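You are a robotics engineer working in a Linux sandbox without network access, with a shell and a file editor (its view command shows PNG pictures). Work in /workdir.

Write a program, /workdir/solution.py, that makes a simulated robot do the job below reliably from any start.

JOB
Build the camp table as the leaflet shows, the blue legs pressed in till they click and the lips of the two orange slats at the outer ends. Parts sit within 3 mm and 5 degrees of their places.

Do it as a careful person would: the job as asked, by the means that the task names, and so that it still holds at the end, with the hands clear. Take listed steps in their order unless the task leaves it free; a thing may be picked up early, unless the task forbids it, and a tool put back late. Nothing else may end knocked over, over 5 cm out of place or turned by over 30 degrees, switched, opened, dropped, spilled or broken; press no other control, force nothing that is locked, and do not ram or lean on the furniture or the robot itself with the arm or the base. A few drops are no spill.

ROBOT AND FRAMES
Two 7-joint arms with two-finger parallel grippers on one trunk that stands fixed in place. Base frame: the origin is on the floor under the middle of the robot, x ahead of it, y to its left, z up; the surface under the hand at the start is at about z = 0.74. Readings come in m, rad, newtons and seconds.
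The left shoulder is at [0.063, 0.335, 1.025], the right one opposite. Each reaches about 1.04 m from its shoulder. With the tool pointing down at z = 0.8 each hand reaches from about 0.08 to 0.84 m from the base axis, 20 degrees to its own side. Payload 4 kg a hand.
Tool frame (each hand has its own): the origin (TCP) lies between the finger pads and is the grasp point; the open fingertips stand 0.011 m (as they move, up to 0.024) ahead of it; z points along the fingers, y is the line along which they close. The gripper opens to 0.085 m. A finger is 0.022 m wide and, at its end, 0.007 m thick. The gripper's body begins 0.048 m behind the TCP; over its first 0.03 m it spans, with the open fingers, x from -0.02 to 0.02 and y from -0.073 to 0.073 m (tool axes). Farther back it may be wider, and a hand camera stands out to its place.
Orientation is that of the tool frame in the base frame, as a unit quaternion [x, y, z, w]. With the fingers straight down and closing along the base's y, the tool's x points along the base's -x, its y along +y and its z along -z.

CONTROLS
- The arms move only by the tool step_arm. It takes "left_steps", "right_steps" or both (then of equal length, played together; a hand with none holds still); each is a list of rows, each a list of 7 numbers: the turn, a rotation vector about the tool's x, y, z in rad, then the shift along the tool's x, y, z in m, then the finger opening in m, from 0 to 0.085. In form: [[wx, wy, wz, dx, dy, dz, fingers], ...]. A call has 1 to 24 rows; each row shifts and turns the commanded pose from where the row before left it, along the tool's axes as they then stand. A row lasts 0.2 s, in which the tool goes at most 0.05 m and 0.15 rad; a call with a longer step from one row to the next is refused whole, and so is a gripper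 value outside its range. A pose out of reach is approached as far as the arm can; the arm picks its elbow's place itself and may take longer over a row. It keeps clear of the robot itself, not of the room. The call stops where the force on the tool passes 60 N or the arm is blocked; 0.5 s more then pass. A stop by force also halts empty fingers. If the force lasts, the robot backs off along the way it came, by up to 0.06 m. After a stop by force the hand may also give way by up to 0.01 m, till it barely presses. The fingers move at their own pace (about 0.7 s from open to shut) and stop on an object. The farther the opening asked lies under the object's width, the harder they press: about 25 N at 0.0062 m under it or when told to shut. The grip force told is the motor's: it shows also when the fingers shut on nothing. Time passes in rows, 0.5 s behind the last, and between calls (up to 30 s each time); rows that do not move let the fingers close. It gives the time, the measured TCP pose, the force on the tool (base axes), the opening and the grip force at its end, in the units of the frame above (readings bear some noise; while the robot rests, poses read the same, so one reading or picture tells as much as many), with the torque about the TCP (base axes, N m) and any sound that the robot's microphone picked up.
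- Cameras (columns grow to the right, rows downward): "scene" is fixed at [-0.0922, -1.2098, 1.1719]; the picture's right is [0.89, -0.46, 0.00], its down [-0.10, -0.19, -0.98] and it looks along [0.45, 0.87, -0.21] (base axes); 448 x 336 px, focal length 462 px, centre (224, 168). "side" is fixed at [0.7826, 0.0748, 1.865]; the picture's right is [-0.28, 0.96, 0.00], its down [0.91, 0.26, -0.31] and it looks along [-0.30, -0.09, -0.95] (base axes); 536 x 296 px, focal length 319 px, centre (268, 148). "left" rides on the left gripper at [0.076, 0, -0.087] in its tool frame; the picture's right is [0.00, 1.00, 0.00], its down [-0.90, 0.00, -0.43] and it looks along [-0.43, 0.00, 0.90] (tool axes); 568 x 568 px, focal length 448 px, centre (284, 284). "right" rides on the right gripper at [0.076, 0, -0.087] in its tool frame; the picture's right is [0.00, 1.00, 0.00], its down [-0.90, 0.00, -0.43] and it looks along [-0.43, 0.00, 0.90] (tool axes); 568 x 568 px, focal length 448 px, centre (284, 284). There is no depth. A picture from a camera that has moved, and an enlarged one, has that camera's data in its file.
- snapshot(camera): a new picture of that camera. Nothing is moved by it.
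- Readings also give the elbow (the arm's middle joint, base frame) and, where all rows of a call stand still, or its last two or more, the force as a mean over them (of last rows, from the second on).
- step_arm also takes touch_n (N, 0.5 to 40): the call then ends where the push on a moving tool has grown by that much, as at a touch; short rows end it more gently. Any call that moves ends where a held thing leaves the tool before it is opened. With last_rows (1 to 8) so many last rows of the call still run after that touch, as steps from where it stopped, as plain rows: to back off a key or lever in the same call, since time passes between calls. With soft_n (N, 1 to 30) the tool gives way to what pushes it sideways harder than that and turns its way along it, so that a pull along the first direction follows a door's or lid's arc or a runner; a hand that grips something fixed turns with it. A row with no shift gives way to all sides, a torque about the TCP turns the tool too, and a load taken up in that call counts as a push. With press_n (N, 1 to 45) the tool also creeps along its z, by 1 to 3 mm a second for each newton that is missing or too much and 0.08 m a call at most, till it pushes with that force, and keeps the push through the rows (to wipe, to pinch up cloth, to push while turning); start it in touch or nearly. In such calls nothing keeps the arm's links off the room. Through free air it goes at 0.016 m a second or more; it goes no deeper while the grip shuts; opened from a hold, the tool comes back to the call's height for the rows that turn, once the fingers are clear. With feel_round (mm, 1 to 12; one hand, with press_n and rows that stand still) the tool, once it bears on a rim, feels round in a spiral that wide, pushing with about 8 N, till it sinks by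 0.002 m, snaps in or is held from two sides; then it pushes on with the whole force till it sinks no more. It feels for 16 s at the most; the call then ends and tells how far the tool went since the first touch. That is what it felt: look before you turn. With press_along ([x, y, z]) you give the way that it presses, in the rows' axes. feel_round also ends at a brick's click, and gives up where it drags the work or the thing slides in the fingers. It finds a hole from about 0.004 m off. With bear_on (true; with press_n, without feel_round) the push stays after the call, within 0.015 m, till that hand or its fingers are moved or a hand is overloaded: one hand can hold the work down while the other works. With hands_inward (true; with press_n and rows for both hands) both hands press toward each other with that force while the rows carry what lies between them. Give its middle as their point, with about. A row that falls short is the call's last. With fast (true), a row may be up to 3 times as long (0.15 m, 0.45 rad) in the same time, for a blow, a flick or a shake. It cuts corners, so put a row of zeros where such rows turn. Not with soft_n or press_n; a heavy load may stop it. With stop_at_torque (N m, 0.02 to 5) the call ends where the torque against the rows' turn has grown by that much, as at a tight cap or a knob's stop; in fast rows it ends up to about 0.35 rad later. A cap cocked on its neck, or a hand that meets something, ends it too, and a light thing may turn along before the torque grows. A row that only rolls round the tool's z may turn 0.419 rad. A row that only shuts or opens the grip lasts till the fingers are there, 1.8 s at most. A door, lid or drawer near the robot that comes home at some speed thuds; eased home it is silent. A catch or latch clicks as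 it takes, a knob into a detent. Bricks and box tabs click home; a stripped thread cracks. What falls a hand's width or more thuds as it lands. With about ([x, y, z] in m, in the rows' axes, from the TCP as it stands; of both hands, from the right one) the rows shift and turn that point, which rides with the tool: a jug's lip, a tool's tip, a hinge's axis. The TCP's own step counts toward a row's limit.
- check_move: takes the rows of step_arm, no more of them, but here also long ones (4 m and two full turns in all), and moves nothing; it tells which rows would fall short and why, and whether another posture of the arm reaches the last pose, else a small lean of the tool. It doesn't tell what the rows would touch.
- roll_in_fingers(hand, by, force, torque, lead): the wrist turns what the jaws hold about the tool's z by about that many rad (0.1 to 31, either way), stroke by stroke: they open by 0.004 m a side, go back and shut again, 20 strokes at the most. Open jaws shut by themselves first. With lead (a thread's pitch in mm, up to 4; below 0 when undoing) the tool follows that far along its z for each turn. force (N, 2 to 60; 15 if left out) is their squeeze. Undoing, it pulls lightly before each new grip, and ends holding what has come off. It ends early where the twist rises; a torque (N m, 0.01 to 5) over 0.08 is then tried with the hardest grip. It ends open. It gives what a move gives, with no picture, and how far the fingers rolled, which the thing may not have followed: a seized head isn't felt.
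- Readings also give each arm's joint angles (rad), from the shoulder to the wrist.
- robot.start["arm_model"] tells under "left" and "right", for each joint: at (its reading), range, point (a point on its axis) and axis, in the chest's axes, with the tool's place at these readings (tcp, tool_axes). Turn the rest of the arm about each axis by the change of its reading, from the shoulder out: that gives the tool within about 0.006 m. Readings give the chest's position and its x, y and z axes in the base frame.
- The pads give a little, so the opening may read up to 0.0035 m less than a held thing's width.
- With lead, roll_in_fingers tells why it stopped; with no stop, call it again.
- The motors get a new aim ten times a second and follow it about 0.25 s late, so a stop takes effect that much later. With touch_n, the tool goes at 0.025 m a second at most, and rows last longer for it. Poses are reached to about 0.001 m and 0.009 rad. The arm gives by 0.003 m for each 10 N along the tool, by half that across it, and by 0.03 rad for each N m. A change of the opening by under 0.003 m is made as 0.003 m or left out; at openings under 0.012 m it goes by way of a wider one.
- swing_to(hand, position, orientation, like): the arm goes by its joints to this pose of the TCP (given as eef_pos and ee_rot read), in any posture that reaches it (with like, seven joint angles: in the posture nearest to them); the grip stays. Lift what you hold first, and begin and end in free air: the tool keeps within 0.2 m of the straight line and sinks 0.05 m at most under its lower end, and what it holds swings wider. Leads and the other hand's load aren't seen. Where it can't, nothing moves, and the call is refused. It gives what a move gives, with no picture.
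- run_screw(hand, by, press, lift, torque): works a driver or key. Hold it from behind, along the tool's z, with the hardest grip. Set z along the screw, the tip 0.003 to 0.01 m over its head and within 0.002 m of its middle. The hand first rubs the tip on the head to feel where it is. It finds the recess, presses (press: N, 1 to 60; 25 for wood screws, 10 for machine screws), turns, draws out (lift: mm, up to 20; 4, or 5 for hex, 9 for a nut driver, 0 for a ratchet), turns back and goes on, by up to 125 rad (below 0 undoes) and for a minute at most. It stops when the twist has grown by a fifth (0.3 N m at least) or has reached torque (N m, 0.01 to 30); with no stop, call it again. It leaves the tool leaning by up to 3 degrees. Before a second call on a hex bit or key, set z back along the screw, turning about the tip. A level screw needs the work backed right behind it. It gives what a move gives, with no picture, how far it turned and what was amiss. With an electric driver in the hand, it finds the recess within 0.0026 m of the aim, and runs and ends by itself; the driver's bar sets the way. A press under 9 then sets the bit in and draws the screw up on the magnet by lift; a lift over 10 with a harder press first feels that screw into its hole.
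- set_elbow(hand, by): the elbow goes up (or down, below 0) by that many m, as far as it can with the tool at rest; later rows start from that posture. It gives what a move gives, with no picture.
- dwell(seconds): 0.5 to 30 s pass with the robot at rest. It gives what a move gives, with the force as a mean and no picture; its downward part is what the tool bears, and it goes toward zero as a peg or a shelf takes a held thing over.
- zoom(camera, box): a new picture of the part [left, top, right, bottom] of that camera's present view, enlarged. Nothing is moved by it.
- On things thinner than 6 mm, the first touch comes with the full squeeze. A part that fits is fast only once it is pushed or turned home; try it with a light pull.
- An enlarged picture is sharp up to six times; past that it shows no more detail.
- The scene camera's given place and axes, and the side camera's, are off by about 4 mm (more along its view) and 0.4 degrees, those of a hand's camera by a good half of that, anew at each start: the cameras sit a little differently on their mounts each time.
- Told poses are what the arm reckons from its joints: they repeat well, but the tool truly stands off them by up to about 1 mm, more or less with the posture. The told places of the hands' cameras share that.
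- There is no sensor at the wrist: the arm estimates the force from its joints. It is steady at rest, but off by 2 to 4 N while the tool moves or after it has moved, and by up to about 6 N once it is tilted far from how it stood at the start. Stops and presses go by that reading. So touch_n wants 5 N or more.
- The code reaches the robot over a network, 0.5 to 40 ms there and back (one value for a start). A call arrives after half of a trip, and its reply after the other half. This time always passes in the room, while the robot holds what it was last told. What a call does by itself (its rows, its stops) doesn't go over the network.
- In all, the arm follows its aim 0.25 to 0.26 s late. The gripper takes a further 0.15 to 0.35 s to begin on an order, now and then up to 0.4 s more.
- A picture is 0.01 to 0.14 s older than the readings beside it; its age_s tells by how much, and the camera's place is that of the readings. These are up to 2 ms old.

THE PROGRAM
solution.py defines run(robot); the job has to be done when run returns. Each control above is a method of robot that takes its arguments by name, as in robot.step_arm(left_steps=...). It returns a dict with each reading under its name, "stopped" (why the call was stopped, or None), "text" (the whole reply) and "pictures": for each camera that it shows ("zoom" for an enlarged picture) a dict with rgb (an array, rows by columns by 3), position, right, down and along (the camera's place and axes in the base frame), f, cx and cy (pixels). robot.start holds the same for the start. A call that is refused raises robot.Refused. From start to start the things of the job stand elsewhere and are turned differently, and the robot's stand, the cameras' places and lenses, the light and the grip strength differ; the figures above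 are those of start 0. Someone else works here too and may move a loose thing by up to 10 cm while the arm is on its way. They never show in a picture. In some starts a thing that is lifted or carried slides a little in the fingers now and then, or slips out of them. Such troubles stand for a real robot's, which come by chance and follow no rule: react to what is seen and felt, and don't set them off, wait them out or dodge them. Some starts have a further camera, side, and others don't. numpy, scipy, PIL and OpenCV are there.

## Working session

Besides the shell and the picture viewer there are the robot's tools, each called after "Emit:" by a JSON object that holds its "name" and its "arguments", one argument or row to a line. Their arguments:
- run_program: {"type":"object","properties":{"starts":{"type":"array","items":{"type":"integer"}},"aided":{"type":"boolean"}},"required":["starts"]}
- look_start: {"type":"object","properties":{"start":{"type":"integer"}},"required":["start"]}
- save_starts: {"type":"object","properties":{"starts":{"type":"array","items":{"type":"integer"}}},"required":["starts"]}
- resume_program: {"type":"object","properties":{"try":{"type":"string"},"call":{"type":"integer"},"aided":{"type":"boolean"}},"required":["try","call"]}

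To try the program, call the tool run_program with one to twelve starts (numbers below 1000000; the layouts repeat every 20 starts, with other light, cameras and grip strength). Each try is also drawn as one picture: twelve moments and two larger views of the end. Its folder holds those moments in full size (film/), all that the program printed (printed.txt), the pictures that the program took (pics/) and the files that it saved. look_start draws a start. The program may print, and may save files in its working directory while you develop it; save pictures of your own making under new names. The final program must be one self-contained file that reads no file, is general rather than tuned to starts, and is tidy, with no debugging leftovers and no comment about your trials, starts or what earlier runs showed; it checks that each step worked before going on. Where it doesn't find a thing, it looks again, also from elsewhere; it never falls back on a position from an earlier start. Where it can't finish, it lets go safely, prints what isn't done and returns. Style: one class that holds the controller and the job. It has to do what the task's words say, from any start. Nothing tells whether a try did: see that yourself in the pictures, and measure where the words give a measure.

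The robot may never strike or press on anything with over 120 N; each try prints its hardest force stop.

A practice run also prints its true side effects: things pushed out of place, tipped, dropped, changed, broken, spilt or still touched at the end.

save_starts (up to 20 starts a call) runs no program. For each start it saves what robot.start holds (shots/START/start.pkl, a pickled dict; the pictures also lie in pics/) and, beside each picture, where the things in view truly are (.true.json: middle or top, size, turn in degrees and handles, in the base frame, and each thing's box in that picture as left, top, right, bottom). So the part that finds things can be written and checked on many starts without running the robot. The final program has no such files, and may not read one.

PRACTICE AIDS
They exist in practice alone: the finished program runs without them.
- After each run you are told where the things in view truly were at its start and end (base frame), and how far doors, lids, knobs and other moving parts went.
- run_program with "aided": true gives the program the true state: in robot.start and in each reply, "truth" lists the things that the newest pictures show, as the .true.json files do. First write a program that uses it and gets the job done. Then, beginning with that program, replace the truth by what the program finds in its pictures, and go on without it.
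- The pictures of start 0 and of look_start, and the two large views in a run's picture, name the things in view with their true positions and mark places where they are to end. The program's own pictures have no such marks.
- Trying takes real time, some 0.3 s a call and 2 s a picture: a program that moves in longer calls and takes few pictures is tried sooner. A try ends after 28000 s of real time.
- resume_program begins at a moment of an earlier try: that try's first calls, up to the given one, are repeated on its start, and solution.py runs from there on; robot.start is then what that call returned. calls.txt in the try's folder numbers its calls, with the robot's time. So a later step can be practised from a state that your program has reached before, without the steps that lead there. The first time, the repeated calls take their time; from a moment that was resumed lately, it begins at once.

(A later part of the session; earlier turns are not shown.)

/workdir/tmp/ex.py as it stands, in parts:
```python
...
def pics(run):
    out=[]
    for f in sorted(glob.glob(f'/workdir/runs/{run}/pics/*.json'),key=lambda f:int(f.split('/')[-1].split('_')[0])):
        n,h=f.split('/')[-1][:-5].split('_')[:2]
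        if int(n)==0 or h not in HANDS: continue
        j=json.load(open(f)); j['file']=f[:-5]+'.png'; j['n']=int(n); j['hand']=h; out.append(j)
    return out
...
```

Emit:
{"name": "run_program", "arguments": {
  "starts": [251,252,253,254,255,256,257,258,259,306,260,261]
}}

```text
start 251: the program ran to its end; ended at 860 s after 705 calls; force stops 0; side effects: none; picture: runs/046_start251/film.png
truly, at the start (base frame, m): table spine middle [0.547, 0.037, 0.767], turned 148.0 degrees; black table skid middle [0.824, 0.388, 0.762], turned -110.0 degrees; pegged table rail middle [0.713, 0.055, 0.77], turned -90.0 degrees; black table skid middle [0.803, -0.303, 0.764], turned 129.0 degrees; pegged table rail middle [0.763, 0.055, 0.77], turned -90.0 degrees; bamboo slat middle [0.579, 0.46, 0.769], turned -90.0 degrees; bamboo slat middle [0.579, 0.392, 0.769], turned -90.0 degrees; bamboo slat middle [0.579, 0.324, 0.769], turned -90.0 degrees; bamboo slat middle [0.578, -0.126, 0.769], turned -90.0 degrees; bamboo slat middle [0.578, -0.194, 0.769], turned -90.0 degrees; orange edge slat middle [0.578, 0.256, 0.773], turned -90.0 degrees; orange edge slat middle [0.578, -0.262, 0.773], turned -90.0 degrees; blue table leg middle [0.493, -0.335, 0.813], turned -90.0 degrees; blue table leg middle [0.548, -0.335, 0.813], turned -90.0 degrees; blue table leg middle [0.603, -0.335, 0.813], turned -90.0 degrees; blue table leg middle [0.658, -0.335, 0.813], turned -90.0 degrees
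truly, at the end (base frame, m): table spine middle [0.552, 0.066, 0.767], turned 90.0 degrees; black table skid middle [0.551, -0.039, 0.767], turned -90.0 degrees; pegged table rail middle [0.481, 0.066, 0.854], turned 90.0 degrees; black table skid middle [0.551, 0.171, 0.767], turned 90.0 degrees; pegged table rail middle [0.622, 0.066, 0.854], turned -90.0 degrees; bamboo slat middle [0.551, -0.018, 0.863], turned -90.0 degrees; bamboo slat middle [0.551, 0.15, 0.863], turned -90.0 degrees; bamboo slat middle [0.551, 0.108, 0.863], turned -90.0 degrees; bamboo slat middle [0.551, 0.066, 0.863], turned -90.0 degrees; bamboo slat middle [0.552, 0.024, 0.863], turned -90.0 degrees; orange edge slat middle [0.552, 0.192, 0.868], turned 90.0 degrees; orange edge slat middle [0.551, -0.061, 0.868], turned -90.0 degrees; blue table leg middle [0.481, 0.171, 0.808], turned -30.0 degrees; blue table leg middle [0.621, 0.171, 0.808], turned -60.0 degrees; slat rest middle [0.579, 0.358, 0.759], turned -90.0 degrees; leg holder middle [0.575, -0.335, 0.769], turned -90.0 degrees
setback: the spine does not sit in its place
the table is built

start 252: the program ran to its end; ended at 804 s after 680 calls; force stops 0; side effects: none; picture: runs/046_start252/film.png
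truly, at the start (base frame, m): table spine middle [0.411, -0.127, 0.767], turned 178.0 degrees; black table skid middle [0.632, 0.306, 0.767], turned -169.0 degrees; pegged table rail middle [0.601, -0.059, 0.77], turned -92.0 degrees; black table skid middle [0.652, -0.413, 0.767], turned -58.0 degrees; pegged table rail middle [0.651, -0.061, 0.77], turned -92.0 degrees; bamboo slat middle [0.479, 0.35, 0.769], turned -92.0 degrees; bamboo slat middle [0.477, 0.282, 0.769], turned -92.0 degrees; bamboo slat middle [0.475, 0.214, 0.769], turned -92.0 degrees; bamboo slat middle [0.46, -0.236, 0.769], turned -92.0 degrees; bamboo slat middle [0.458, -0.304, 0.769], turned -92.0 degrees; orange edge slat middle [0.473, 0.146, 0.773], turned -92.0 degrees; orange edge slat middle [0.456, -0.372, 0.773], turned -92.0 degrees; blue table leg middle [0.369, -0.442, 0.813], turned -92.0 degrees; blue table leg middle [0.424, -0.444, 0.813], turned -92.0 degrees; blue table leg middle [0.479, -0.445, 0.813], turned -92.0 degrees; blue table leg middle [0.534, -0.447, 0.813], turned -92.0 degrees
truly, at the end (base frame, m): table spine middle [0.45, -0.045, 0.767], turned -91.0 degrees; black table skid middle [0.448, -0.15, 0.767], turned -91.0 degrees; pegged table rail middle [0.38, -0.043, 0.854], turned -91.0 degrees; black table skid middle [0.452, 0.061, 0.767], turned -91.0 degrees; pegged table rail middle [0.52, -0.046, 0.854], turned -91.0 degrees; bamboo slat middle [0.449, -0.129, 0.863], turned -91.0 degrees; bamboo slat middle [0.451, 0.039, 0.863], turned -91.0 degrees; bamboo slat middle [0.451, -0.003, 0.863], turned -91.0 degrees; bamboo slat middle [0.451, -0.045, 0.863], turned -91.0 degrees; bamboo slat middle [0.45, -0.087, 0.863], turned -91.0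 degrees; orange edge slat middle [0.452, 0.081, 0.868], turned 88.0 degrees; orange edge slat middle [0.448, -0.17, 0.868], turned -91.0 degrees; blue table leg middle [0.522, 0.059, 0.808], turned -32.0 degrees; blue table leg middle [0.382, 0.062, 0.808], turned -2.0 degrees; blue table leg middle [0.378, -0.148, 0.808], turned -63.0 degrees; blue table leg middle [0.518, -0.151, 0.808], turned -64.0 degrees
setback: the spine is no longer where it was
the table is built

start 253: the program ran to its end; ended at 789 s after 641 calls; force stops 0; side effects: none; picture: runs/046_start253/film.png
truly, at the start (base frame, m): table spine middle [0.551, 0.105, 0.767], turned -108.0 degrees; black table skid middle [0.786, 0.41, 0.76], turned 54.0 degrees; pegged table rail middle [0.653, 0.09, 0.77], turned -90.0 degrees; black table skid middle [0.778, -0.208, 0.76], turned 130.0 degrees; pegged table rail middle [0.703, 0.09, 0.77], turned -90.0 degrees; bamboo slat middle [0.518, 0.495, 0.769], turned -90.0 degrees; bamboo slat middle [0.518, 0.427, 0.769], turned -90.0 degrees; bamboo slat middle [0.518, 0.359, 0.769], turned -90.0 degrees; bamboo slat middle [0.518, -0.091, 0.769], turned -90.0 degrees; bamboo slat middle [0.518, -0.159, 0.769], turned -90.0 degrees; orange edge slat middle [0.518, 0.291, 0.773], turned -90.0 degrees; orange edge slat middle [0.518, -0.227, 0.773], turned -90.0 degrees; blue table leg middle [0.433, -0.3, 0.813], turned -90.0 degrees; blue table leg middle [0.488, -0.3, 0.813], turned -90.0 degrees; blue table leg middle [0.543, -0.3, 0.813], turned -90.0 degrees; blue table leg middle [0.598, -0.3, 0.813], turned -90.0 degrees
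truly, at the end (base frame, m): table spine middle [0.491, 0.1, 0.767], turned -90.0 degrees; black table skid middle [0.492, -0.005, 0.767], turned -90.0 degrees; pegged table rail middle [0.421, 0.1, 0.854], turned -90.0 degrees; black table skid middle [0.491, 0.205, 0.767], turned 90.0 degrees; pegged table rail middle [0.562, 0.1, 0.854], turned -90.0 degrees; bamboo slat middle [0.492, 0.016, 0.863], turned -90.0 degrees; bamboo slat middle [0.491, 0.184, 0.863], turned -90.0 degrees; bamboo slat middle [0.492, 0.142, 0.863], turned -90.0 degrees; bamboo slat middle [0.491, 0.1, 0.863], turned -90.0 degrees; bamboo slat middle [0.492, 0.058, 0.863], turned -90.0 degrees; orange edge slat middle [0.491, 0.227, 0.868], turned 90.0 degrees; orange edge slat middle [0.492, -0.026, 0.868], turned -90.0 degrees; blue table leg middle [0.422, -0.005, 0.808], turned -60.0 degrees; blue table leg middle [0.562, -0.005, 0.808], turned -60.0 degrees; blue table leg middle [0.421, 0.205, 0.808], turned -31.0 degrees; blue table leg middle [0.561, 0.205, 0.808], turned -30.0 degrees
the table is built

start 254: the program ran to its end; ended at 709 s after 528 calls; force stops 0; side effects: none; picture: runs/046_start254/film.png
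truly, at the start (base frame, m): table spine middle [0.357, 0.01, 0.767], turned 150.0 degrees; black table skid middle [0.586, 0.277, 0.765], turned 90.0 degrees; pegged table rail middle [0.503, 0.04, 0.77], turned -90.0 degrees; black table skid middle [0.642, -0.264, 0.76], turned -66.0 degrees; pegged table rail middle [0.553, 0.04, 0.77], turned -90.0 degrees; bamboo slat middle [0.368, 0.445, 0.769], turned -90.0 degrees; bamboo slat middle [0.368, 0.377, 0.769], turned -90.0 degrees; bamboo slat middle [0.368, 0.309, 0.769], turned -90.0 degrees; bamboo slat middle [0.368, -0.141, 0.769], turned -90.0 degrees; bamboo slat middle [0.368, -0.209, 0.769], turned -90.0 degrees; orange edge slat middle [0.368, 0.241, 0.773], turned -90.0 degrees; orange edge slat middle [0.368, -0.277, 0.773], turned -90.0 degrees; blue table leg middle [0.283, -0.35, 0.813], turned -90.0 degrees; blue table leg middle [0.338, -0.35, 0.813], turned -90.0 degrees; blue table leg middle [0.393, -0.35, 0.813], turned -90.0 degrees; blue table leg middle [0.448, -0.35, 0.813], turned -90.0 degrees
truly, at the end (base frame, m): table spine middle [0.37, 0.048, 0.767], turned 90.0 degrees; black table skid middle [0.369, -0.057, 0.767], turned 90.0 degrees; pegged table rail middle [0.503, 0.04, 0.77], turned -90.0 degrees; black table skid middle [0.37, 0.153, 0.767], turned -90.0 degrees; pegged table rail middle [0.553, 0.04, 0.77], turned -90.0 degrees; bamboo slat middle [0.368, 0.445, 0.769], turned -90.0 degrees; bamboo slat middle [0.368, 0.377, 0.769], turned -90.0 degrees; bamboo slat middle [0.368, 0.309, 0.769], turned -90.0 degrees; bamboo slat middle [0.368, -0.141, 0.769], turned -90.0 degrees; bamboo slat middle [0.368, -0.209, 0.769], turned -90.0 degrees; orange edge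 slat middle [0.368, 0.241, 0.773], turned -90.0 degrees; orange edge slat middle [0.368, -0.277, 0.773], turned -90.0 degrees; blue table leg middle [0.283, -0.35, 0.813], turned -90.0 degrees; blue table leg middle [0.338, -0.349, 0.813], turned -90.0 degrees; blue table leg middle [0.394, -0.349, 0.813], turned -88.0 degrees; blue table leg middle [0.44, 0.153, 0.808], turned -30.0 degrees
setback: the leg is not seen in the right hand
setback: the leg is not seen in the right hand
setback: the leg met something on its way down
setback: the leg is not seen in the right hand
setback: the leg is not seen in the right hand
setback: the leg is not seen in the right hand
setback: the leg met something on its way down
setback: the leg is not seen in the right hand
setback: the leg met something on its way down
not done: leg, rail, bamboo, orange

start 255: the program ran to its end; ended at 812 s after 669 calls; force stops 0; side effects: none; picture: runs/046_start255/film.png
truly, at the start (base frame, m): table spine middle [0.397, 0.033, 0.767], turned 83.0 degrees; black table skid middle [0.713, 0.27, 0.761], turned -82.0 degrees; pegged table rail middle [0.587, 0.007, 0.77], turned -90.0 degrees; black table skid middle [0.652, -0.381, 0.767], turned -169.0 degrees; pegged table rail middle [0.637, 0.007, 0.77], turned -90.0 degrees; bamboo slat middle [0.449, 0.411, 0.769], turned -90.0 degrees; bamboo slat middle [0.45, 0.343, 0.769], turned -90.0 degrees; bamboo slat middle [0.45, 0.275, 0.769], turned -90.0 degrees; bamboo slat middle [0.453, -0.175, 0.769], turned -90.0 degrees; bamboo slat middle [0.453, -0.243, 0.769], turned -90.0 degrees; orange edge slat middle [0.451, 0.207, 0.773], turned -90.0 degrees; orange edge slat middle [0.453, -0.311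, 0.773], turned -90.0 degrees; blue table leg middle [0.369, -0.384, 0.813], turned -90.0 degrees; blue table leg middle [0.424, -0.384, 0.813], turned -90.0 degrees; blue table leg middle [0.479, -0.384, 0.813], turned -90.0 degrees; blue table leg middle [0.534, -0.383, 0.813], turned -90.0 degrees
truly, at the end (base frame, m): table spine middle [0.452, 0.016, 0.767], turned 91.0 degrees; black table skid middle [0.45, 0.121, 0.767], turned -88.0 degrees; pegged table rail middle [0.382, 0.015, 0.854], turned -89.0 degrees; black table skid middle [0.454, -0.089, 0.767], turned -88.0 degrees; pegged table rail middle [0.522, 0.018, 0.854], turned -89.0 degrees; bamboo slat middle [0.453, -0.067, 0.863], turned -89.0 degrees; bamboo slat middle [0.45, 0.101, 0.863], turned -89.0 degrees; bamboo slat middle [0.452, 0.058, 0.863], turned -88.0 degrees; bamboo slat middle [0.452, 0.017, 0.863], turned -88.0 degrees; bamboo slat middle [0.452, -0.026, 0.863], turned -88.0 degrees; orange edge slat middle [0.449, 0.142, 0.868], turned 92.0 degrees; orange edge slat middle [0.454, -0.11, 0.868], turned -89.0 degrees; blue table leg middle [0.384, -0.091, 0.808], turned -58.0 degrees; blue table leg middle [0.524, -0.087, 0.808], turned -59.0 degrees; blue table leg middle [0.38, 0.119, 0.808], turned -28.0 degrees; slat rest middle [0.45, 0.309, 0.759], turned -90.0 degrees
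setback: the orange left the right hand
the table is built

start 256: the program ran to its end; ended at 934 s after 782 calls; force stops 0; side effects: none; picture: runs/046_start256/film.png
truly, at the start (base frame, m): table spine middle [0.488, 0.072, 0.767], turned 16.0 degrees; black table skid middle [0.698, 0.441, 0.767], turned -13.0 degrees; pegged table rail middle [0.664, 0.086, 0.77], turned -90.0 degrees; black table skid middle [0.73, -0.314, 0.767], turned -162.0 degrees; pegged table rail middle [0.714, 0.086, 0.77], turned -90.0 degrees; bamboo slat middle [0.529, 0.491, 0.769], turned -90.0 degrees; bamboo slat middle [0.529, 0.423, 0.769], turned -90.0 degrees; bamboo slat middle [0.529, 0.355, 0.769], turned -90.0 degrees; bamboo slat middle [0.529, -0.095, 0.769], turned -90.0 degrees; bamboo slat middle [0.529, -0.163, 0.769], turned -90.0 degrees; orange edge slat middle [0.529, 0.287, 0.773], turned -90.0 degrees; orange edge slat middle [0.529, -0.231, 0.773], turned -90.0 degrees; blue table leg middle [0.444, -0.304, 0.813], turned -90.0 degrees; blue table leg middle [0.499, -0.304, 0.813], turned -90.0 degrees; blue table leg middle [0.554, -0.304, 0.813], turned -90.0 degrees; blue table leg middle [0.609, -0.304, 0.813], turned -90.0 degrees
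truly, at the end (base frame, m): table spine middle [0.503, 0.096, 0.767], turned 90.0 degrees; black table skid middle [0.503, 0.201, 0.767], turned -90.0 degrees; pegged table rail middle [0.433, 0.095, 0.854], turned -90.0 degrees; black table skid middle [0.502, -0.009, 0.767], turned -90.0 degrees; pegged table rail middle [0.572, 0.096, 0.854], turned -90.0 degrees; bamboo slat middle [0.502, 0.012, 0.863], turned -90.0 degrees; bamboo slat middle [0.503, 0.18, 0.863], turned -90.0 degrees; bamboo slat middle [0.503, 0.138, 0.863], turned -90.0 degrees; bamboo slat middle [0.503, 0.096, 0.863], turned -90.0 degrees; bamboo slat middle [0.503, 0.054, 0.863], turned -90.0 degrees; orange edge slat middle [0.503, 0.221, 0.868], turned 91.0 degrees; orange edge slat middle [0.502, -0.03, 0.868], turned -90.0 degrees; blue table leg middle [0.432, -0.009, 0.808], turned -59.0 degrees; blue table leg middle [0.433, 0.201, 0.808], turned -29.0 degrees; blue table leg middle [0.573, 0.201, 0.808], turned -30.0 degrees; slat rest middle [0.529, 0.389, 0.759], turned -90.0 degrees
setback: the skid does not sit in its place
setback: the bamboo left the right hand
setback: the bamboo left the left hand
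the table is built

start 257: the program ran to its end; ended at 758 s after 641 calls; force stops 0; side effects: none; picture: runs/046_start257/film.png
truly, at the start (base frame, m): table spine middle [0.464, 0.017, 0.767], turned -105.0 degrees; black table skid middle [0.705, 0.412, 0.752], turned 170.0 degrees; pegged table rail middle [0.603, 0.04, 0.77], turned -90.0 degrees; black table skid middle [0.688, -0.274, 0.765], turned 79.0 degrees; pegged table rail middle [0.658, -0.004, 0.77], turned 88.0 degrees; bamboo slat middle [0.468, 0.445, 0.769], turned -90.0 degrees; bamboo slat middle [0.468, 0.377, 0.769], turned -90.0 degrees; bamboo slat middle [0.468, 0.309, 0.769], turned -90.0 degrees; bamboo slat middle [0.468, -0.141, 0.769], turned -90.0 degrees; bamboo slat middle [0.468, -0.209, 0.769], turned -90.0 degrees; orange edge slat middle [0.468, 0.241, 0.773], turned -90.0 degrees; orange edge slat middle [0.468, -0.277, 0.773], turned -90.0 degrees; blue table leg middle [0.383, -0.35, 0.813], turned -90.0 degrees; blue table leg middle [0.438, -0.35, 0.813], turned -90.0 degrees; blue table leg middle [0.493, -0.35, 0.813], turned -90.0 degrees; blue table leg middle [0.548, -0.35, 0.813], turned -90.0 degrees
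truly, at the end (base frame, m): table spine middle [0.451, 0.051, 0.767], turned -90.0 degrees; black table skid middle [0.452, -0.054, 0.767], turned 91.0 degrees; pegged table rail middle [0.381, 0.051, 0.854], turned -89.0 degrees; black table skid middle [0.45, 0.156, 0.767], turned 90.0 degrees; pegged table rail middle [0.521, 0.052, 0.854], turned 91.0 degrees; bamboo slat middle [0.452, -0.033, 0.863], turned -89.0 degrees; bamboo slat middle [0.45, 0.135, 0.863], turned -89.0 degrees; bamboo slat middle [0.451, 0.093, 0.863], turned -89.0 degrees; bamboo slat middle [0.451, 0.052, 0.863], turned -89.0 degrees; bamboo slat middle [0.452, 0.01, 0.863], turned -89.0 degrees; orange edge slat middle [0.45, 0.177, 0.868], turned 90.0 degrees; orange edge slat middle [0.452, -0.074, 0.868], turned -90.0 degrees; blue table leg middle [0.382, -0.055, 0.808], turned -59.0 degrees; blue table leg middle [0.52, 0.157, 0.808], turned -30.0 degrees; blue table leg middle [0.522, -0.053, 0.808], turned -59.0 degrees; blue table leg middle [0.38, 0.156, 0.808], turned -29.0 degrees
the table is built

start 258: the program ran to its end; ended at 763 s after 634 calls; force stops 0; side effects: none; picture: runs/046_start258/film.png
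truly, at the start (base frame, m): table spine middle [0.587, -0.041, 0.767], turned 64.0 degrees; black table skid middle [0.687, 0.317, 0.767], turned -5.0 degrees; pegged table rail middle [0.414, -0.033, 0.77], turned -113.0 degrees; black table skid middle [0.769, -0.384, 0.761], turned -112.0 degrees; pegged table rail middle [0.699, -0.045, 0.77], turned -89.0 degrees; bamboo slat middle [0.51, 0.358, 0.769], turned -89.0 degrees; bamboo slat middle [0.511, 0.29, 0.769], turned -89.0 degrees; bamboo slat middle [0.511, 0.222, 0.769], turned -89.0 degrees; bamboo slat middle [0.515, -0.228, 0.769], turned -89.0 degrees; bamboo slat middle [0.516, -0.296, 0.769], turned -89.0 degrees; orange edge slat middle [0.512, 0.154, 0.773], turned -89.0 degrees; orange edge slat middle [0.517, -0.364, 0.773], turned -89.0 degrees; blue table leg middle [0.432, -0.438, 0.813], turned -89.0 degrees; blue table leg middle [0.487, -0.437, 0.813], turned -89.0 degrees; blue table leg middle [0.542, -0.437, 0.813], turned -89.0 degrees; blue table leg middle [0.597, -0.436, 0.813], turned -89.0 degrees
truly, at the end (base frame, m): table spine middle [0.583, -0.032, 0.767], turned 91.0 degrees; black table skid middle [0.582, 0.073, 0.767], turned -89.0 degrees; pegged table rail middle [0.514, -0.033, 0.854], turned -89.0 degrees; black table skid middle [0.585, -0.137, 0.767], turned -89.0 degrees; pegged table rail middle [0.654, -0.03, 0.854], turned -89.0 degrees; bamboo slat middle [0.585, -0.116, 0.863], turned 91.0 degrees; bamboo slat middle [0.583, 0.052, 0.863], turned -89.0 degrees; bamboo slat middle [0.583, 0.01, 0.863], turned -89.0 degrees; bamboo slat middle [0.584, -0.031, 0.863], turned -89.0 degrees; bamboo slat middle [0.585, -0.073, 0.863], turned -89.0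 degrees; orange edge slat middle [0.582, 0.094, 0.868], turned 91.0 degrees; orange edge slat middle [0.586, -0.158, 0.868], turned -89.0 degrees; blue table leg middle [0.515, -0.139, 0.808], turned -28.0 degrees; blue table leg middle [0.655, -0.136, 0.808], turned -60.0 degrees; blue table leg middle [0.512, 0.072, 0.808], turned -58.0 degrees; leg holder middle [0.515, -0.437, 0.769], turned -89.0 degrees
the table is built

start 259: the program ran to its end; ended at 830 s after 688 calls; force stops 0; side effects: none; picture: runs/046_start259/film.png
truly, at the start (base frame, m): table spine middle [0.279, 0.106, 0.767], turned 116.0 degrees; black table skid middle [0.618, 0.445, 0.752], turned -170.0 degrees; pegged table rail middle [0.492, -0.121, 0.77], turned -91.0 degrees; black table skid middle [0.524, -0.357, 0.767], turned 151.0 degrees; pegged table rail middle [0.548, 0.133, 0.77], turned -96.0 degrees; bamboo slat middle [0.355, 0.484, 0.769], turned -90.0 degrees; bamboo slat middle [0.355, 0.416, 0.769], turned -90.0 degrees; bamboo slat middle [0.355, 0.348, 0.769], turned -90.0 degrees; bamboo slat middle [0.357, -0.102, 0.769], turned -90.0 degrees; bamboo slat middle [0.357, -0.17, 0.769], turned -90.0 degrees; orange edge slat middle [0.356, 0.28, 0.773], turned -90.0 degrees; orange edge slat middle [0.357, -0.238, 0.773], turned -90.0 degrees; blue table leg middle [0.272, -0.311, 0.813], turned -90.0 degrees; blue table leg middle [0.327, -0.311, 0.813], turned -90.0 degrees; blue table leg middle [0.382, -0.311, 0.813], turned -90.0 degrees; blue table leg middle [0.437, -0.31, 0.813], turned -90.0 degrees
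truly, at the end (base frame, m): table spine middle [0.36, 0.091, 0.767], turned 90.0 degrees; black table skid middle [0.36, -0.014, 0.767], turned -90.0 degrees; pegged table rail middle [0.43, 0.091, 0.854], turned -90.0 degrees; black table skid middle [0.36, 0.197, 0.767], turned 90.0 degrees; pegged table rail middle [0.29, 0.092, 0.854], turned -90.0 degrees; bamboo slat middle [0.359, 0.007, 0.863], turned -90.0 degrees; bamboo slat middle [0.36, 0.176, 0.863], turned -90.0 degrees; bamboo slat middle [0.36, 0.134, 0.863], turned -90.0 degrees; bamboo slat middle [0.36, 0.091, 0.863], turned -90.0 degrees; bamboo slat middle [0.36, 0.049, 0.863], turned -90.0 degrees; orange edge slat middle [0.36, 0.218, 0.868], turned 90.0 degrees; orange edge slat middle [0.36, -0.035, 0.868], turned -90.0 degrees; blue table leg middle [0.43, -0.014, 0.808], turned -90.0 degrees; blue table leg middle [0.29, -0.014, 0.808], turned -30.0 degrees; blue table leg middle [0.43, 0.197, 0.808], turned -50.0 degrees; blue table leg middle [0.29, 0.197, 0.808], turned -30.0 degrees
setback: the skid is no longer where it was
the table is built

start 306: the program ran to its end; ended at 853 s after 682 calls; force stops 0; side effects: none; picture: runs/046_start306/film.png
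truly, at the start (base frame, m): table spine middle [0.528, 0.067, 0.767], turned 32.0 degrees; black table skid middle [0.821, 0.424, 0.76], turned 68.0 degrees; pegged table rail middle [0.693, 0.102, 0.77], turned -89.0 degrees; black table skid middle [0.787, -0.209, 0.763], turned 32.0 degrees; pegged table rail middle [0.743, 0.103, 0.77], turned -89.0 degrees; bamboo slat middle [0.549, 0.504, 0.769], turned -89.0 degrees; bamboo slat middle [0.55, 0.436, 0.769], turned -89.0 degrees; bamboo slat middle [0.552, 0.368, 0.769], turned -89.0 degrees; bamboo slat middle [0.562, -0.082, 0.769], turned -89.0 degrees; bamboo slat middle [0.563, -0.15, 0.769], turned -89.0 degrees; orange edge slat middle [0.553, 0.3, 0.773], turned -89.0 degrees; orange edge slat middle [0.565, -0.218, 0.773], turned -89.0 degrees; blue table leg middle [0.481, -0.293, 0.813], turned -89.0 degrees; blue table leg middle [0.536, -0.292, 0.813], turned -89.0 degrees; blue table leg middle [0.591, -0.291, 0.813], turned -89.0 degrees; blue table leg middle [0.646, -0.289, 0.813], turned -89.0 degrees
truly, at the end (base frame, m): table spine middle [0.535, 0.109, 0.767], turned 90.0 degrees; black table skid middle [0.535, 0.214, 0.767], turned -90.0 degrees; pegged table rail middle [0.466, 0.109, 0.854], turned -90.0 degrees; black table skid middle [0.535, 0.004, 0.767], turned 90.0 degrees; pegged table rail middle [0.605, 0.109, 0.854], turned 90.0 degrees; bamboo slat middle [0.535, 0.026, 0.863], turned -90.0 degrees; bamboo slat middle [0.535, 0.193, 0.863], turned -90.0 degrees; bamboo slat middle [0.535, 0.151, 0.863], turned -90.0 degrees; bamboo slat middle [0.535, 0.109, 0.863], turned -90.0 degrees; bamboo slat middle [0.535, 0.067, 0.863], turned -90.0 degrees; orange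 edge slat middle [0.536, 0.235, 0.868], turned 90.0 degrees; orange edge slat middle [0.535, -0.017, 0.868], turned -90.0 degrees; blue table leg middle [0.605, 0.214, 0.808], turned 1.0 degrees; blue table leg middle [0.605, 0.004, 0.808], turned -59.0 degrees; blue table leg middle [0.465, 0.004, 0.808], turned -59.0 degrees; blue table leg middle [0.465, 0.214, 0.808], turned -28.0 degrees
the table is built

start 260: the program ran to its end; ended at 791 s after 655 calls; force stops 0; side effects: none; picture: runs/046_start260/film.png
truly, at the start (base frame, m): table spine middle [0.408, 0.043, 0.767], turned -36.0 degrees; black table skid middle [0.699, 0.263, 0.76], turned -78.0 degrees; pegged table rail middle [0.561, -0.023, 0.77], turned -94.0 degrees; black table skid middle [0.641, -0.294, 0.764], turned 48.0 degrees; pegged table rail middle [0.618, -0.018, 0.77], turned -88.0 degrees; bamboo slat middle [0.418, 0.395, 0.769], turned -90.0 degrees; bamboo slat middle [0.418, 0.327, 0.769], turned -90.0 degrees; bamboo slat middle [0.418, 0.259, 0.769], turned -90.0 degrees; bamboo slat middle [0.418, -0.191, 0.769], turned -90.0 degrees; bamboo slat middle [0.418, -0.259, 0.769], turned -90.0 degrees; orange edge slat middle [0.418, 0.191, 0.773], turned -90.0 degrees; orange edge slat middle [0.418, -0.327, 0.773], turned -90.0 degrees; blue table leg middle [0.333, -0.4, 0.813], turned -90.0 degrees; blue table leg middle [0.388, -0.4, 0.813], turned -90.0 degrees; blue table leg middle [0.443, -0.4, 0.813], turned -90.0 degrees; blue table leg middle [0.498, -0.4, 0.813], turned -90.0 degrees
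truly, at the end (base frame, m): table spine middle [0.42, 0.002, 0.767], turned -89.0 degrees; black table skid middle [0.42, -0.103, 0.767], turned -90.0 degrees; pegged table rail middle [0.349, 0.002, 0.854], turned -89.0 degrees; black table skid middle [0.418, 0.107, 0.767], turned 90.0 degrees; pegged table rail middle [0.489, 0.003, 0.854], turned -89.0 degrees; bamboo slat middle [0.42, -0.081, 0.863], turned -90.0 degrees; bamboo slat middle [0.419, 0.086, 0.863], turned -90.0 degrees; bamboo slat middle [0.419, 0.044, 0.863], turned -90.0 degrees; bamboo slat middle [0.42, 0.003, 0.863], turned -90.0 degrees; bamboo slat middle [0.42, -0.039, 0.863], turned -90.0 degrees; orange edge slat middle [0.419, 0.129, 0.868], turned 90.0 degrees; orange edge slat middle [0.42, -0.123, 0.868], turned -90.0 degrees; blue table leg middle [0.35, -0.103, 0.808], turned -60.0 degrees; blue table leg middle [0.49, -0.103, 0.808], turned -61.0 degrees; blue table leg middle [0.348, 0.107, 0.808], turned -30.0 degrees; blue table leg middle [0.488, 0.108, 0.808], turned -30.0 degrees
the table is built

start 261: the program ran to its end; ended at 771 s after 653 calls; force stops 0; side effects: none; picture: runs/046_start261/film.png
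truly, at the start (base frame, m): table spine middle [0.542, -0.038, 0.767], turned -47.0 degrees; black table skid middle [0.768, 0.396, 0.767], turned 87.0 degrees; pegged table rail middle [0.699, 0.006, 0.77], turned -90.0 degrees; black table skid middle [0.804, -0.368, 0.762], turned -100.0 degrees; pegged table rail middle [0.749, 0.006, 0.77], turned -90.0 degrees; bamboo slat middle [0.566, 0.412, 0.769], turned -90.0 degrees; bamboo slat middle [0.566, 0.344, 0.769], turned -90.0 degrees; bamboo slat middle [0.566, 0.276, 0.769], turned -90.0 degrees; bamboo slat middle [0.563, -0.174, 0.769], turned -90.0 degrees; bamboo slat middle [0.562, -0.242, 0.769], turned -90.0 degrees; orange edge slat middle [0.565, 0.208, 0.773], turned -90.0 degrees; orange edge slat middle [0.562, -0.31, 0.773], turned -90.0 degrees; blue table leg middle [0.477, -0.383, 0.813], turned -90.0 degrees; blue table leg middle [0.532, -0.383, 0.813], turned -90.0 degrees; blue table leg middle [0.587, -0.383, 0.813], turned -90.0 degrees; blue table leg middle [0.642, -0.384, 0.813], turned -90.0 degrees
truly, at the end (base frame, m): table spine middle [0.54, 0.019, 0.767], turned -91.0 degrees; black table skid middle [0.542, 0.125, 0.767], turned 90.0 degrees; pegged table rail middle [0.471, 0.019, 0.854], turned 89.0 degrees; black table skid middle [0.539, -0.086, 0.767], turned -90.0 degrees; pegged table rail middle [0.611, 0.02, 0.854], turned -91.0 degrees; bamboo slat middle [0.539, -0.065, 0.863], turned -90.0 degrees; bamboo slat middle [0.543, 0.103, 0.863], turned -89.0 degrees; bamboo slat middle [0.541, 0.061, 0.863], turned -90.0 degrees; bamboo slat middle [0.541, 0.019, 0.863], turned -90.0 degrees; bamboo slat middle [0.54, -0.023, 0.863], turned -90.0 degrees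; orange edge slat middle [0.543, 0.145, 0.868], turned 91.0 degrees; orange edge slat middle [0.539, -0.107, 0.868], turned -90.0 degrees; blue table leg middle [0.469, -0.086, 0.808], turned -60.0 degrees; blue table leg middle [0.609, -0.086, 0.808], turned -60.0 degrees; blue table leg middle [0.472, 0.124, 0.808], turned -31.0 degrees; blue table leg middle [0.612, 0.125, 0.808], turned -61.0 degrees
the table is built
```

```bash
cd /workdir && cat src/d2_looking.py
```

```text
    # ------------------------------------------------------------ looking

    def snapshot(self, hand):
        self.settle()
        return self.robot.snapshot(camera=hand)["pictures"][hand]

    def view_from(self, hand, picture):
        tool = camera_pose(picture) @ inverse(self.told_mount[hand])
        cover = [body(fingers_shape(self.width_mm(hand)), tool)]
        view = make_view(picture, tool @ self.mount[hand], cover, self.cast[hand])
        view.tool = tool
        return view

    def look(self, hand, resting=False):
        """A view from the hand; it also tells anew how the hand holds its part, which may rest on the mat."""
        view = self.view_from(hand, self.snapshot(hand))
        part = self.held[hand]
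        if not part:
            self.aim[hand] = moved(self.aim[hand], (self.tool(hand) - self.aim[hand])[:3, 3])
            return view
        part.pose = view.tool @ part.grip
        frame = view.tool @ shift(z=0 if part.kind == "leg" else 0.016)
        spreads = [(2, 0.4, 1.5, 0.5, 2, 0.5), (8, 0.6, 5, 1, 10, 1)]
        if part.kind == "leg":
            spreads.append((4, 0.4, 18, 0.5, 3, 0.5))
        elif resting:
            frame, spreads = level(part.pose), [(2, 0.4, 0.6, 0.5, 0.4, 0.5), (6, 0.6, 1, 1, 0.6, 1)]
        elif abs(view.pose[:3, 2] @ part.pose[:3, 0]) > 0.88:     # seen end-on, its pitch hardly shows
            spreads = [(2, 0.4, 1, 0.5, 1, 0.5)]
        if not self.locate([part], [view], *spreads, frame=frame):
            raise Setback(f"the {part.kind} is not seen in the {hand} hand")
        part.grip = inverse(view.tool) @ part.pose
        view.cover.append(body(part.shape, part.pose))
        return view

    def calibrate(self, hand, pictures, tools):
        """Finds the camera's colour cast and, from the finger pads, how it truly sits on the hand."""
        mounts = [inverse(tool) @ camera_pose(picture) for tool, picture in zip(tools, pictures)]
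        told = shift(*np.mean([m[:3, 3] for m in mounts], axis=0))
        told[:3, :3] = Rotation.from_matrix([m[:3, :3] for m in mounts]).mean().as_matrix()
        result = fit([body(pads_shape(self.reading[hand + "_opening"] / MM), np.eye(4))],
                     [make_view(picture, told) for picture in pictures],
                     (1.6, 1.6, 2.6, 0.25, 0.25, 0.25), told)
        self.told_mount[hand], self.cast[hand] = told, colour_cast(pictures)
        self.mount[hand] = inverse(result.motion) @ told if result.share > 0.35 else told

    def look_down(self, hand, spots, height):
        """Views straight down from over the spots, with the hand empty."""
        self.make_way_for(hand)
        self.opening[hand] = 0.085
        pictures, tools = [], []
        for x, y in spots:
            for lift in (0, 0.05, 0.1):
                pose = within_reach(self.shoulder[hand], pointing_down((max(x, 0.36), y, height + lift), 0, 25 * DEG))
                if clearance(apply(pose, self.hand_points(hand)), self.obstacles(hand)) > 0.03:
                    break
            self.travel(hand, pose)
            pictures.append(self.snapshot(hand))
            tools.append(self.tool(hand))
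        if hand not in self.mount:
            self.calibrate(hand, pictures, tools)
        return [self.view_from(hand, picture) for picture in pictures]

    def survey(self, lookouts):
        """Views of the whole table, each hand on its own side."""
        return (self.look_down("right", [spot for spot in lookouts if spot[1] < 0], 1.10)
                + self.look_down("left", [spot for spot in lookouts if spot[1] >= 0], 1.10))

    def look_round(self, pose):
        """Closer views of one place, from four sides."""
        x, y = pose[:2, 3]
        hand = self.busy if abs(y) < 0.12 else HANDS[int(y < 0)]
        corners = ((-0.11, -0.08), (0.03, -0.08), (0.03, 0.08), (-0.11, 0.08))
        return self.look_down(hand, [(x + dx, y + dy) for dx, dy in corners], self.table + 0.27)

    def measure(self, things, views, *spreads, frame=None):
        """Fits the things as one rigid group; a later, wider spread has to do clearly better."""
        others = [t for t in self.parts + self.fixtures if not among(t, [*things, *self.held.values()])]
        frame = level(things[0].pose) if frame is None else frame
        bare_leg = things[0].kind == "leg" and (among(things[0], self.held.values()) or not stands(things[0]))
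        best = None
        for spread in spreads:
            result = fit(things, views, spread, frame, others, bare_leg)
            result.poses = [result.motion @ thing.pose for thing in things]
            result.good = result.count >= 25 and result.share > 0.3
            result.evidence = result.count * (result.share - 0.25)
            result.hits = result.count * result.share * result.good
            if not best or (result.evidence > 1.05 * max(best.evidence, 0) + 6 and result.hits >= 0.8 * best.hits):
                best = result
        return best

    def locate(self, things, views, *spreads, frame=None):
        """Corrects the things' poses from the views; tells if they were seen."""
        result = self.measure(things, views, *spreads, frame=frame)
        if result.good:
            for thing, pose in zip(things, result.poses):
                thing.pose = pose
        return result.good

    def measure_loose(self, part, views, *doubts):
        """Fits a part that stands or lies by itself, and may be off by so many mm."""
        if stands(part):
            return self.measure([part], views, *[(mm, mm, 1.5, 0.8, 0.8, 0) for mm in doubts], frame=part.pose)
        axis = long_axis(part.kind, part.pose)
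        middle = apply(part.pose, np.array([0, 0, 0.04 * (part.kind == "leg")]))
        flat = np.abs(part.pose[2, :3]).max() > np.cos(2 * DEG) and middle[2] < self.mat.pose[2, 3] + 0.022
        spreads = []
        for mm in doubts:
            yaw = mm * (1.0 if part.kind == "leg" else 0.5)
            rise, roll, pitch = (0.4 * mm, 0.5, 0.5) if flat else (mm, 3 + mm, 1 + yaw)
            spreads.append((mm, mm, rise, roll * (part.kind != "leg"), pitch, yaw))
        return self.measure([part], views, *spreads, frame=spanning(middle - axis, middle + axis))

    def turn_right_side_up(self, skid, views):
        """Tells a flat skid's top from its bottom by the mouths of its sockets."""
        over = turn("x", np.pi)
        upright = skid.pose if skid.pose[2, 2] > 0 else skid.pose @ over
        if upright[2, 2] > 0.7:
            others = [part for part in self.parts if part is not skid]
            result = fit([body(MOUTHS, upright)], views, (0.7, 0.7, 0.7, 0, 0, 0.2), upright, others)
            if result.count >= 20:
                skid.pose = upright if result.share > 0.22 else upright @ over
```

View /workdir/runs/046_start254/film.png

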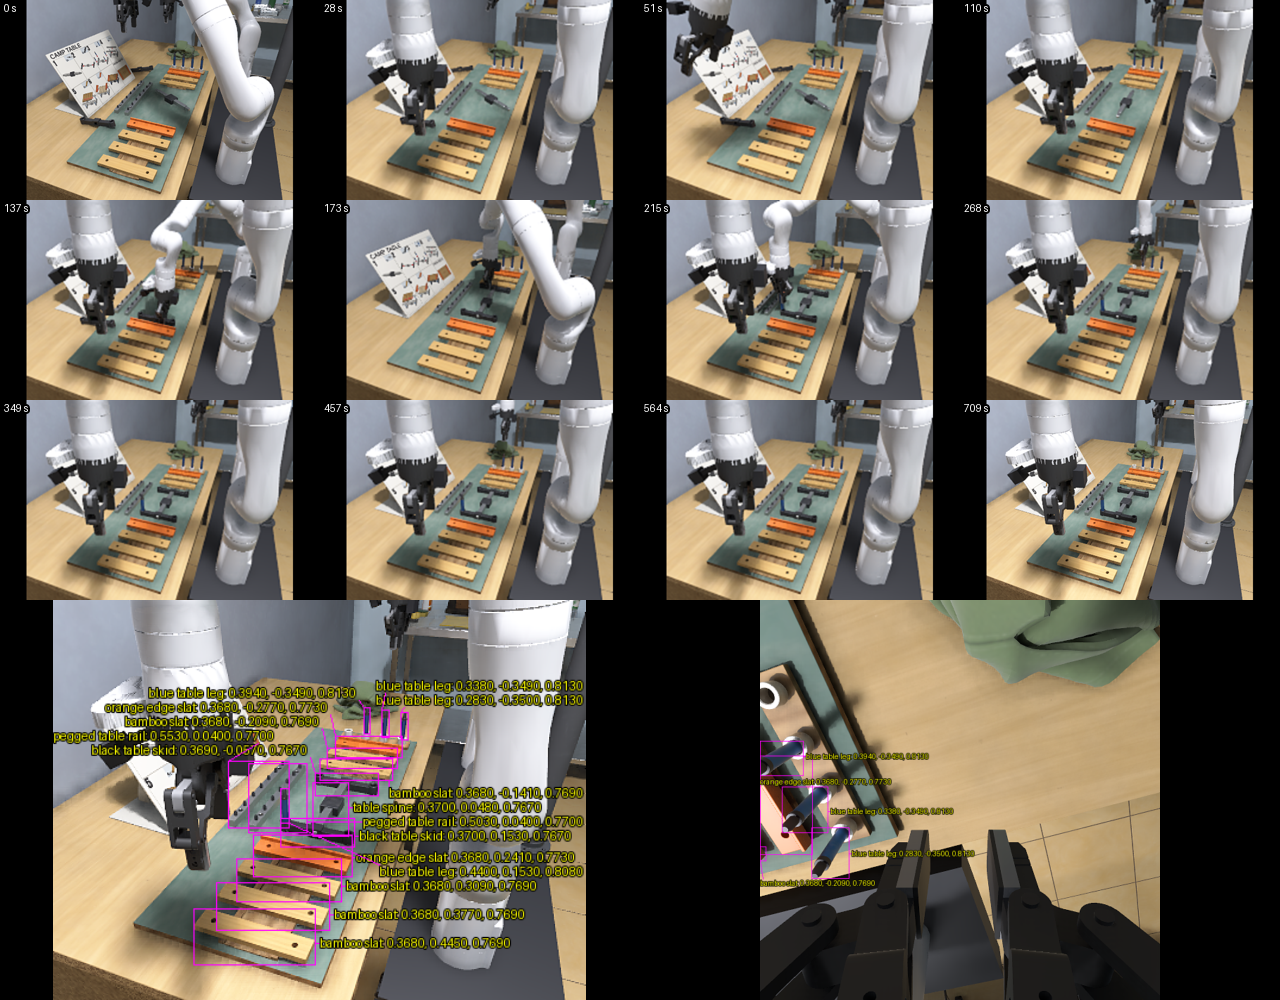

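```bash
cd /workdir/tmp && python -c "
from ex import *
for j in pics('046_start254'):
    if j['n']>140 and j['position'][2]<1.1: print(j['n'],j['hand'],np.round(j['position'],3), end=' | ')
"
```

```text
147 left [ 0.475 -0.057  0.941] | 150 left [ 0.474 -0.057  1.021] | 155 right [ 0.525 -0.35   1.051] | 158 right [ 0.526 -0.349  0.984] | 167 right [0.479 0.22  0.957] | 172 right [0.481 0.219 0.929] | 175 right [0.48  0.219 0.928] | 178 right [0.48  0.219 0.928] | 181 right [0.481 0.219 0.929] | 194 right [ 0.468 -0.349  1.052] | 198 right [ 0.468 -0.35   0.986] | 207 right [0.341 0.218 0.956] | 212 right [0.339 0.218 0.955] | 218 right [ 0.469 -0.35   0.942] | 289 right [ 0.469 -0.35   1.05 ] | 292 right [ 0.469 -0.35   0.986] | 300 right [0.338 0.218 0.958] | 307 right [ 0.468 -0.351  0.938] | 377 right [ 0.468 -0.348  1.052] | 380 right [ 0.469 -0.35   0.986] | 388 right [0.339 0.219 0.957] | 394 right [ 0.468 -0.35   0.939] | 464 right [ 0.468 -0.35   1.051] | 467 right [ 0.469 -0.351  0.986] | 475 right [0.341 0.218 0.955] | 481 right [ 0.47  -0.349  0.94 ] | 551 right [ 0.468 -0.349  1.051] | 554 right [ 0.469 -0.349  0.986] | 562 right [0.339 0.22  0.955] | 568 right [ 0.47  -0.348  0.939] | 
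```

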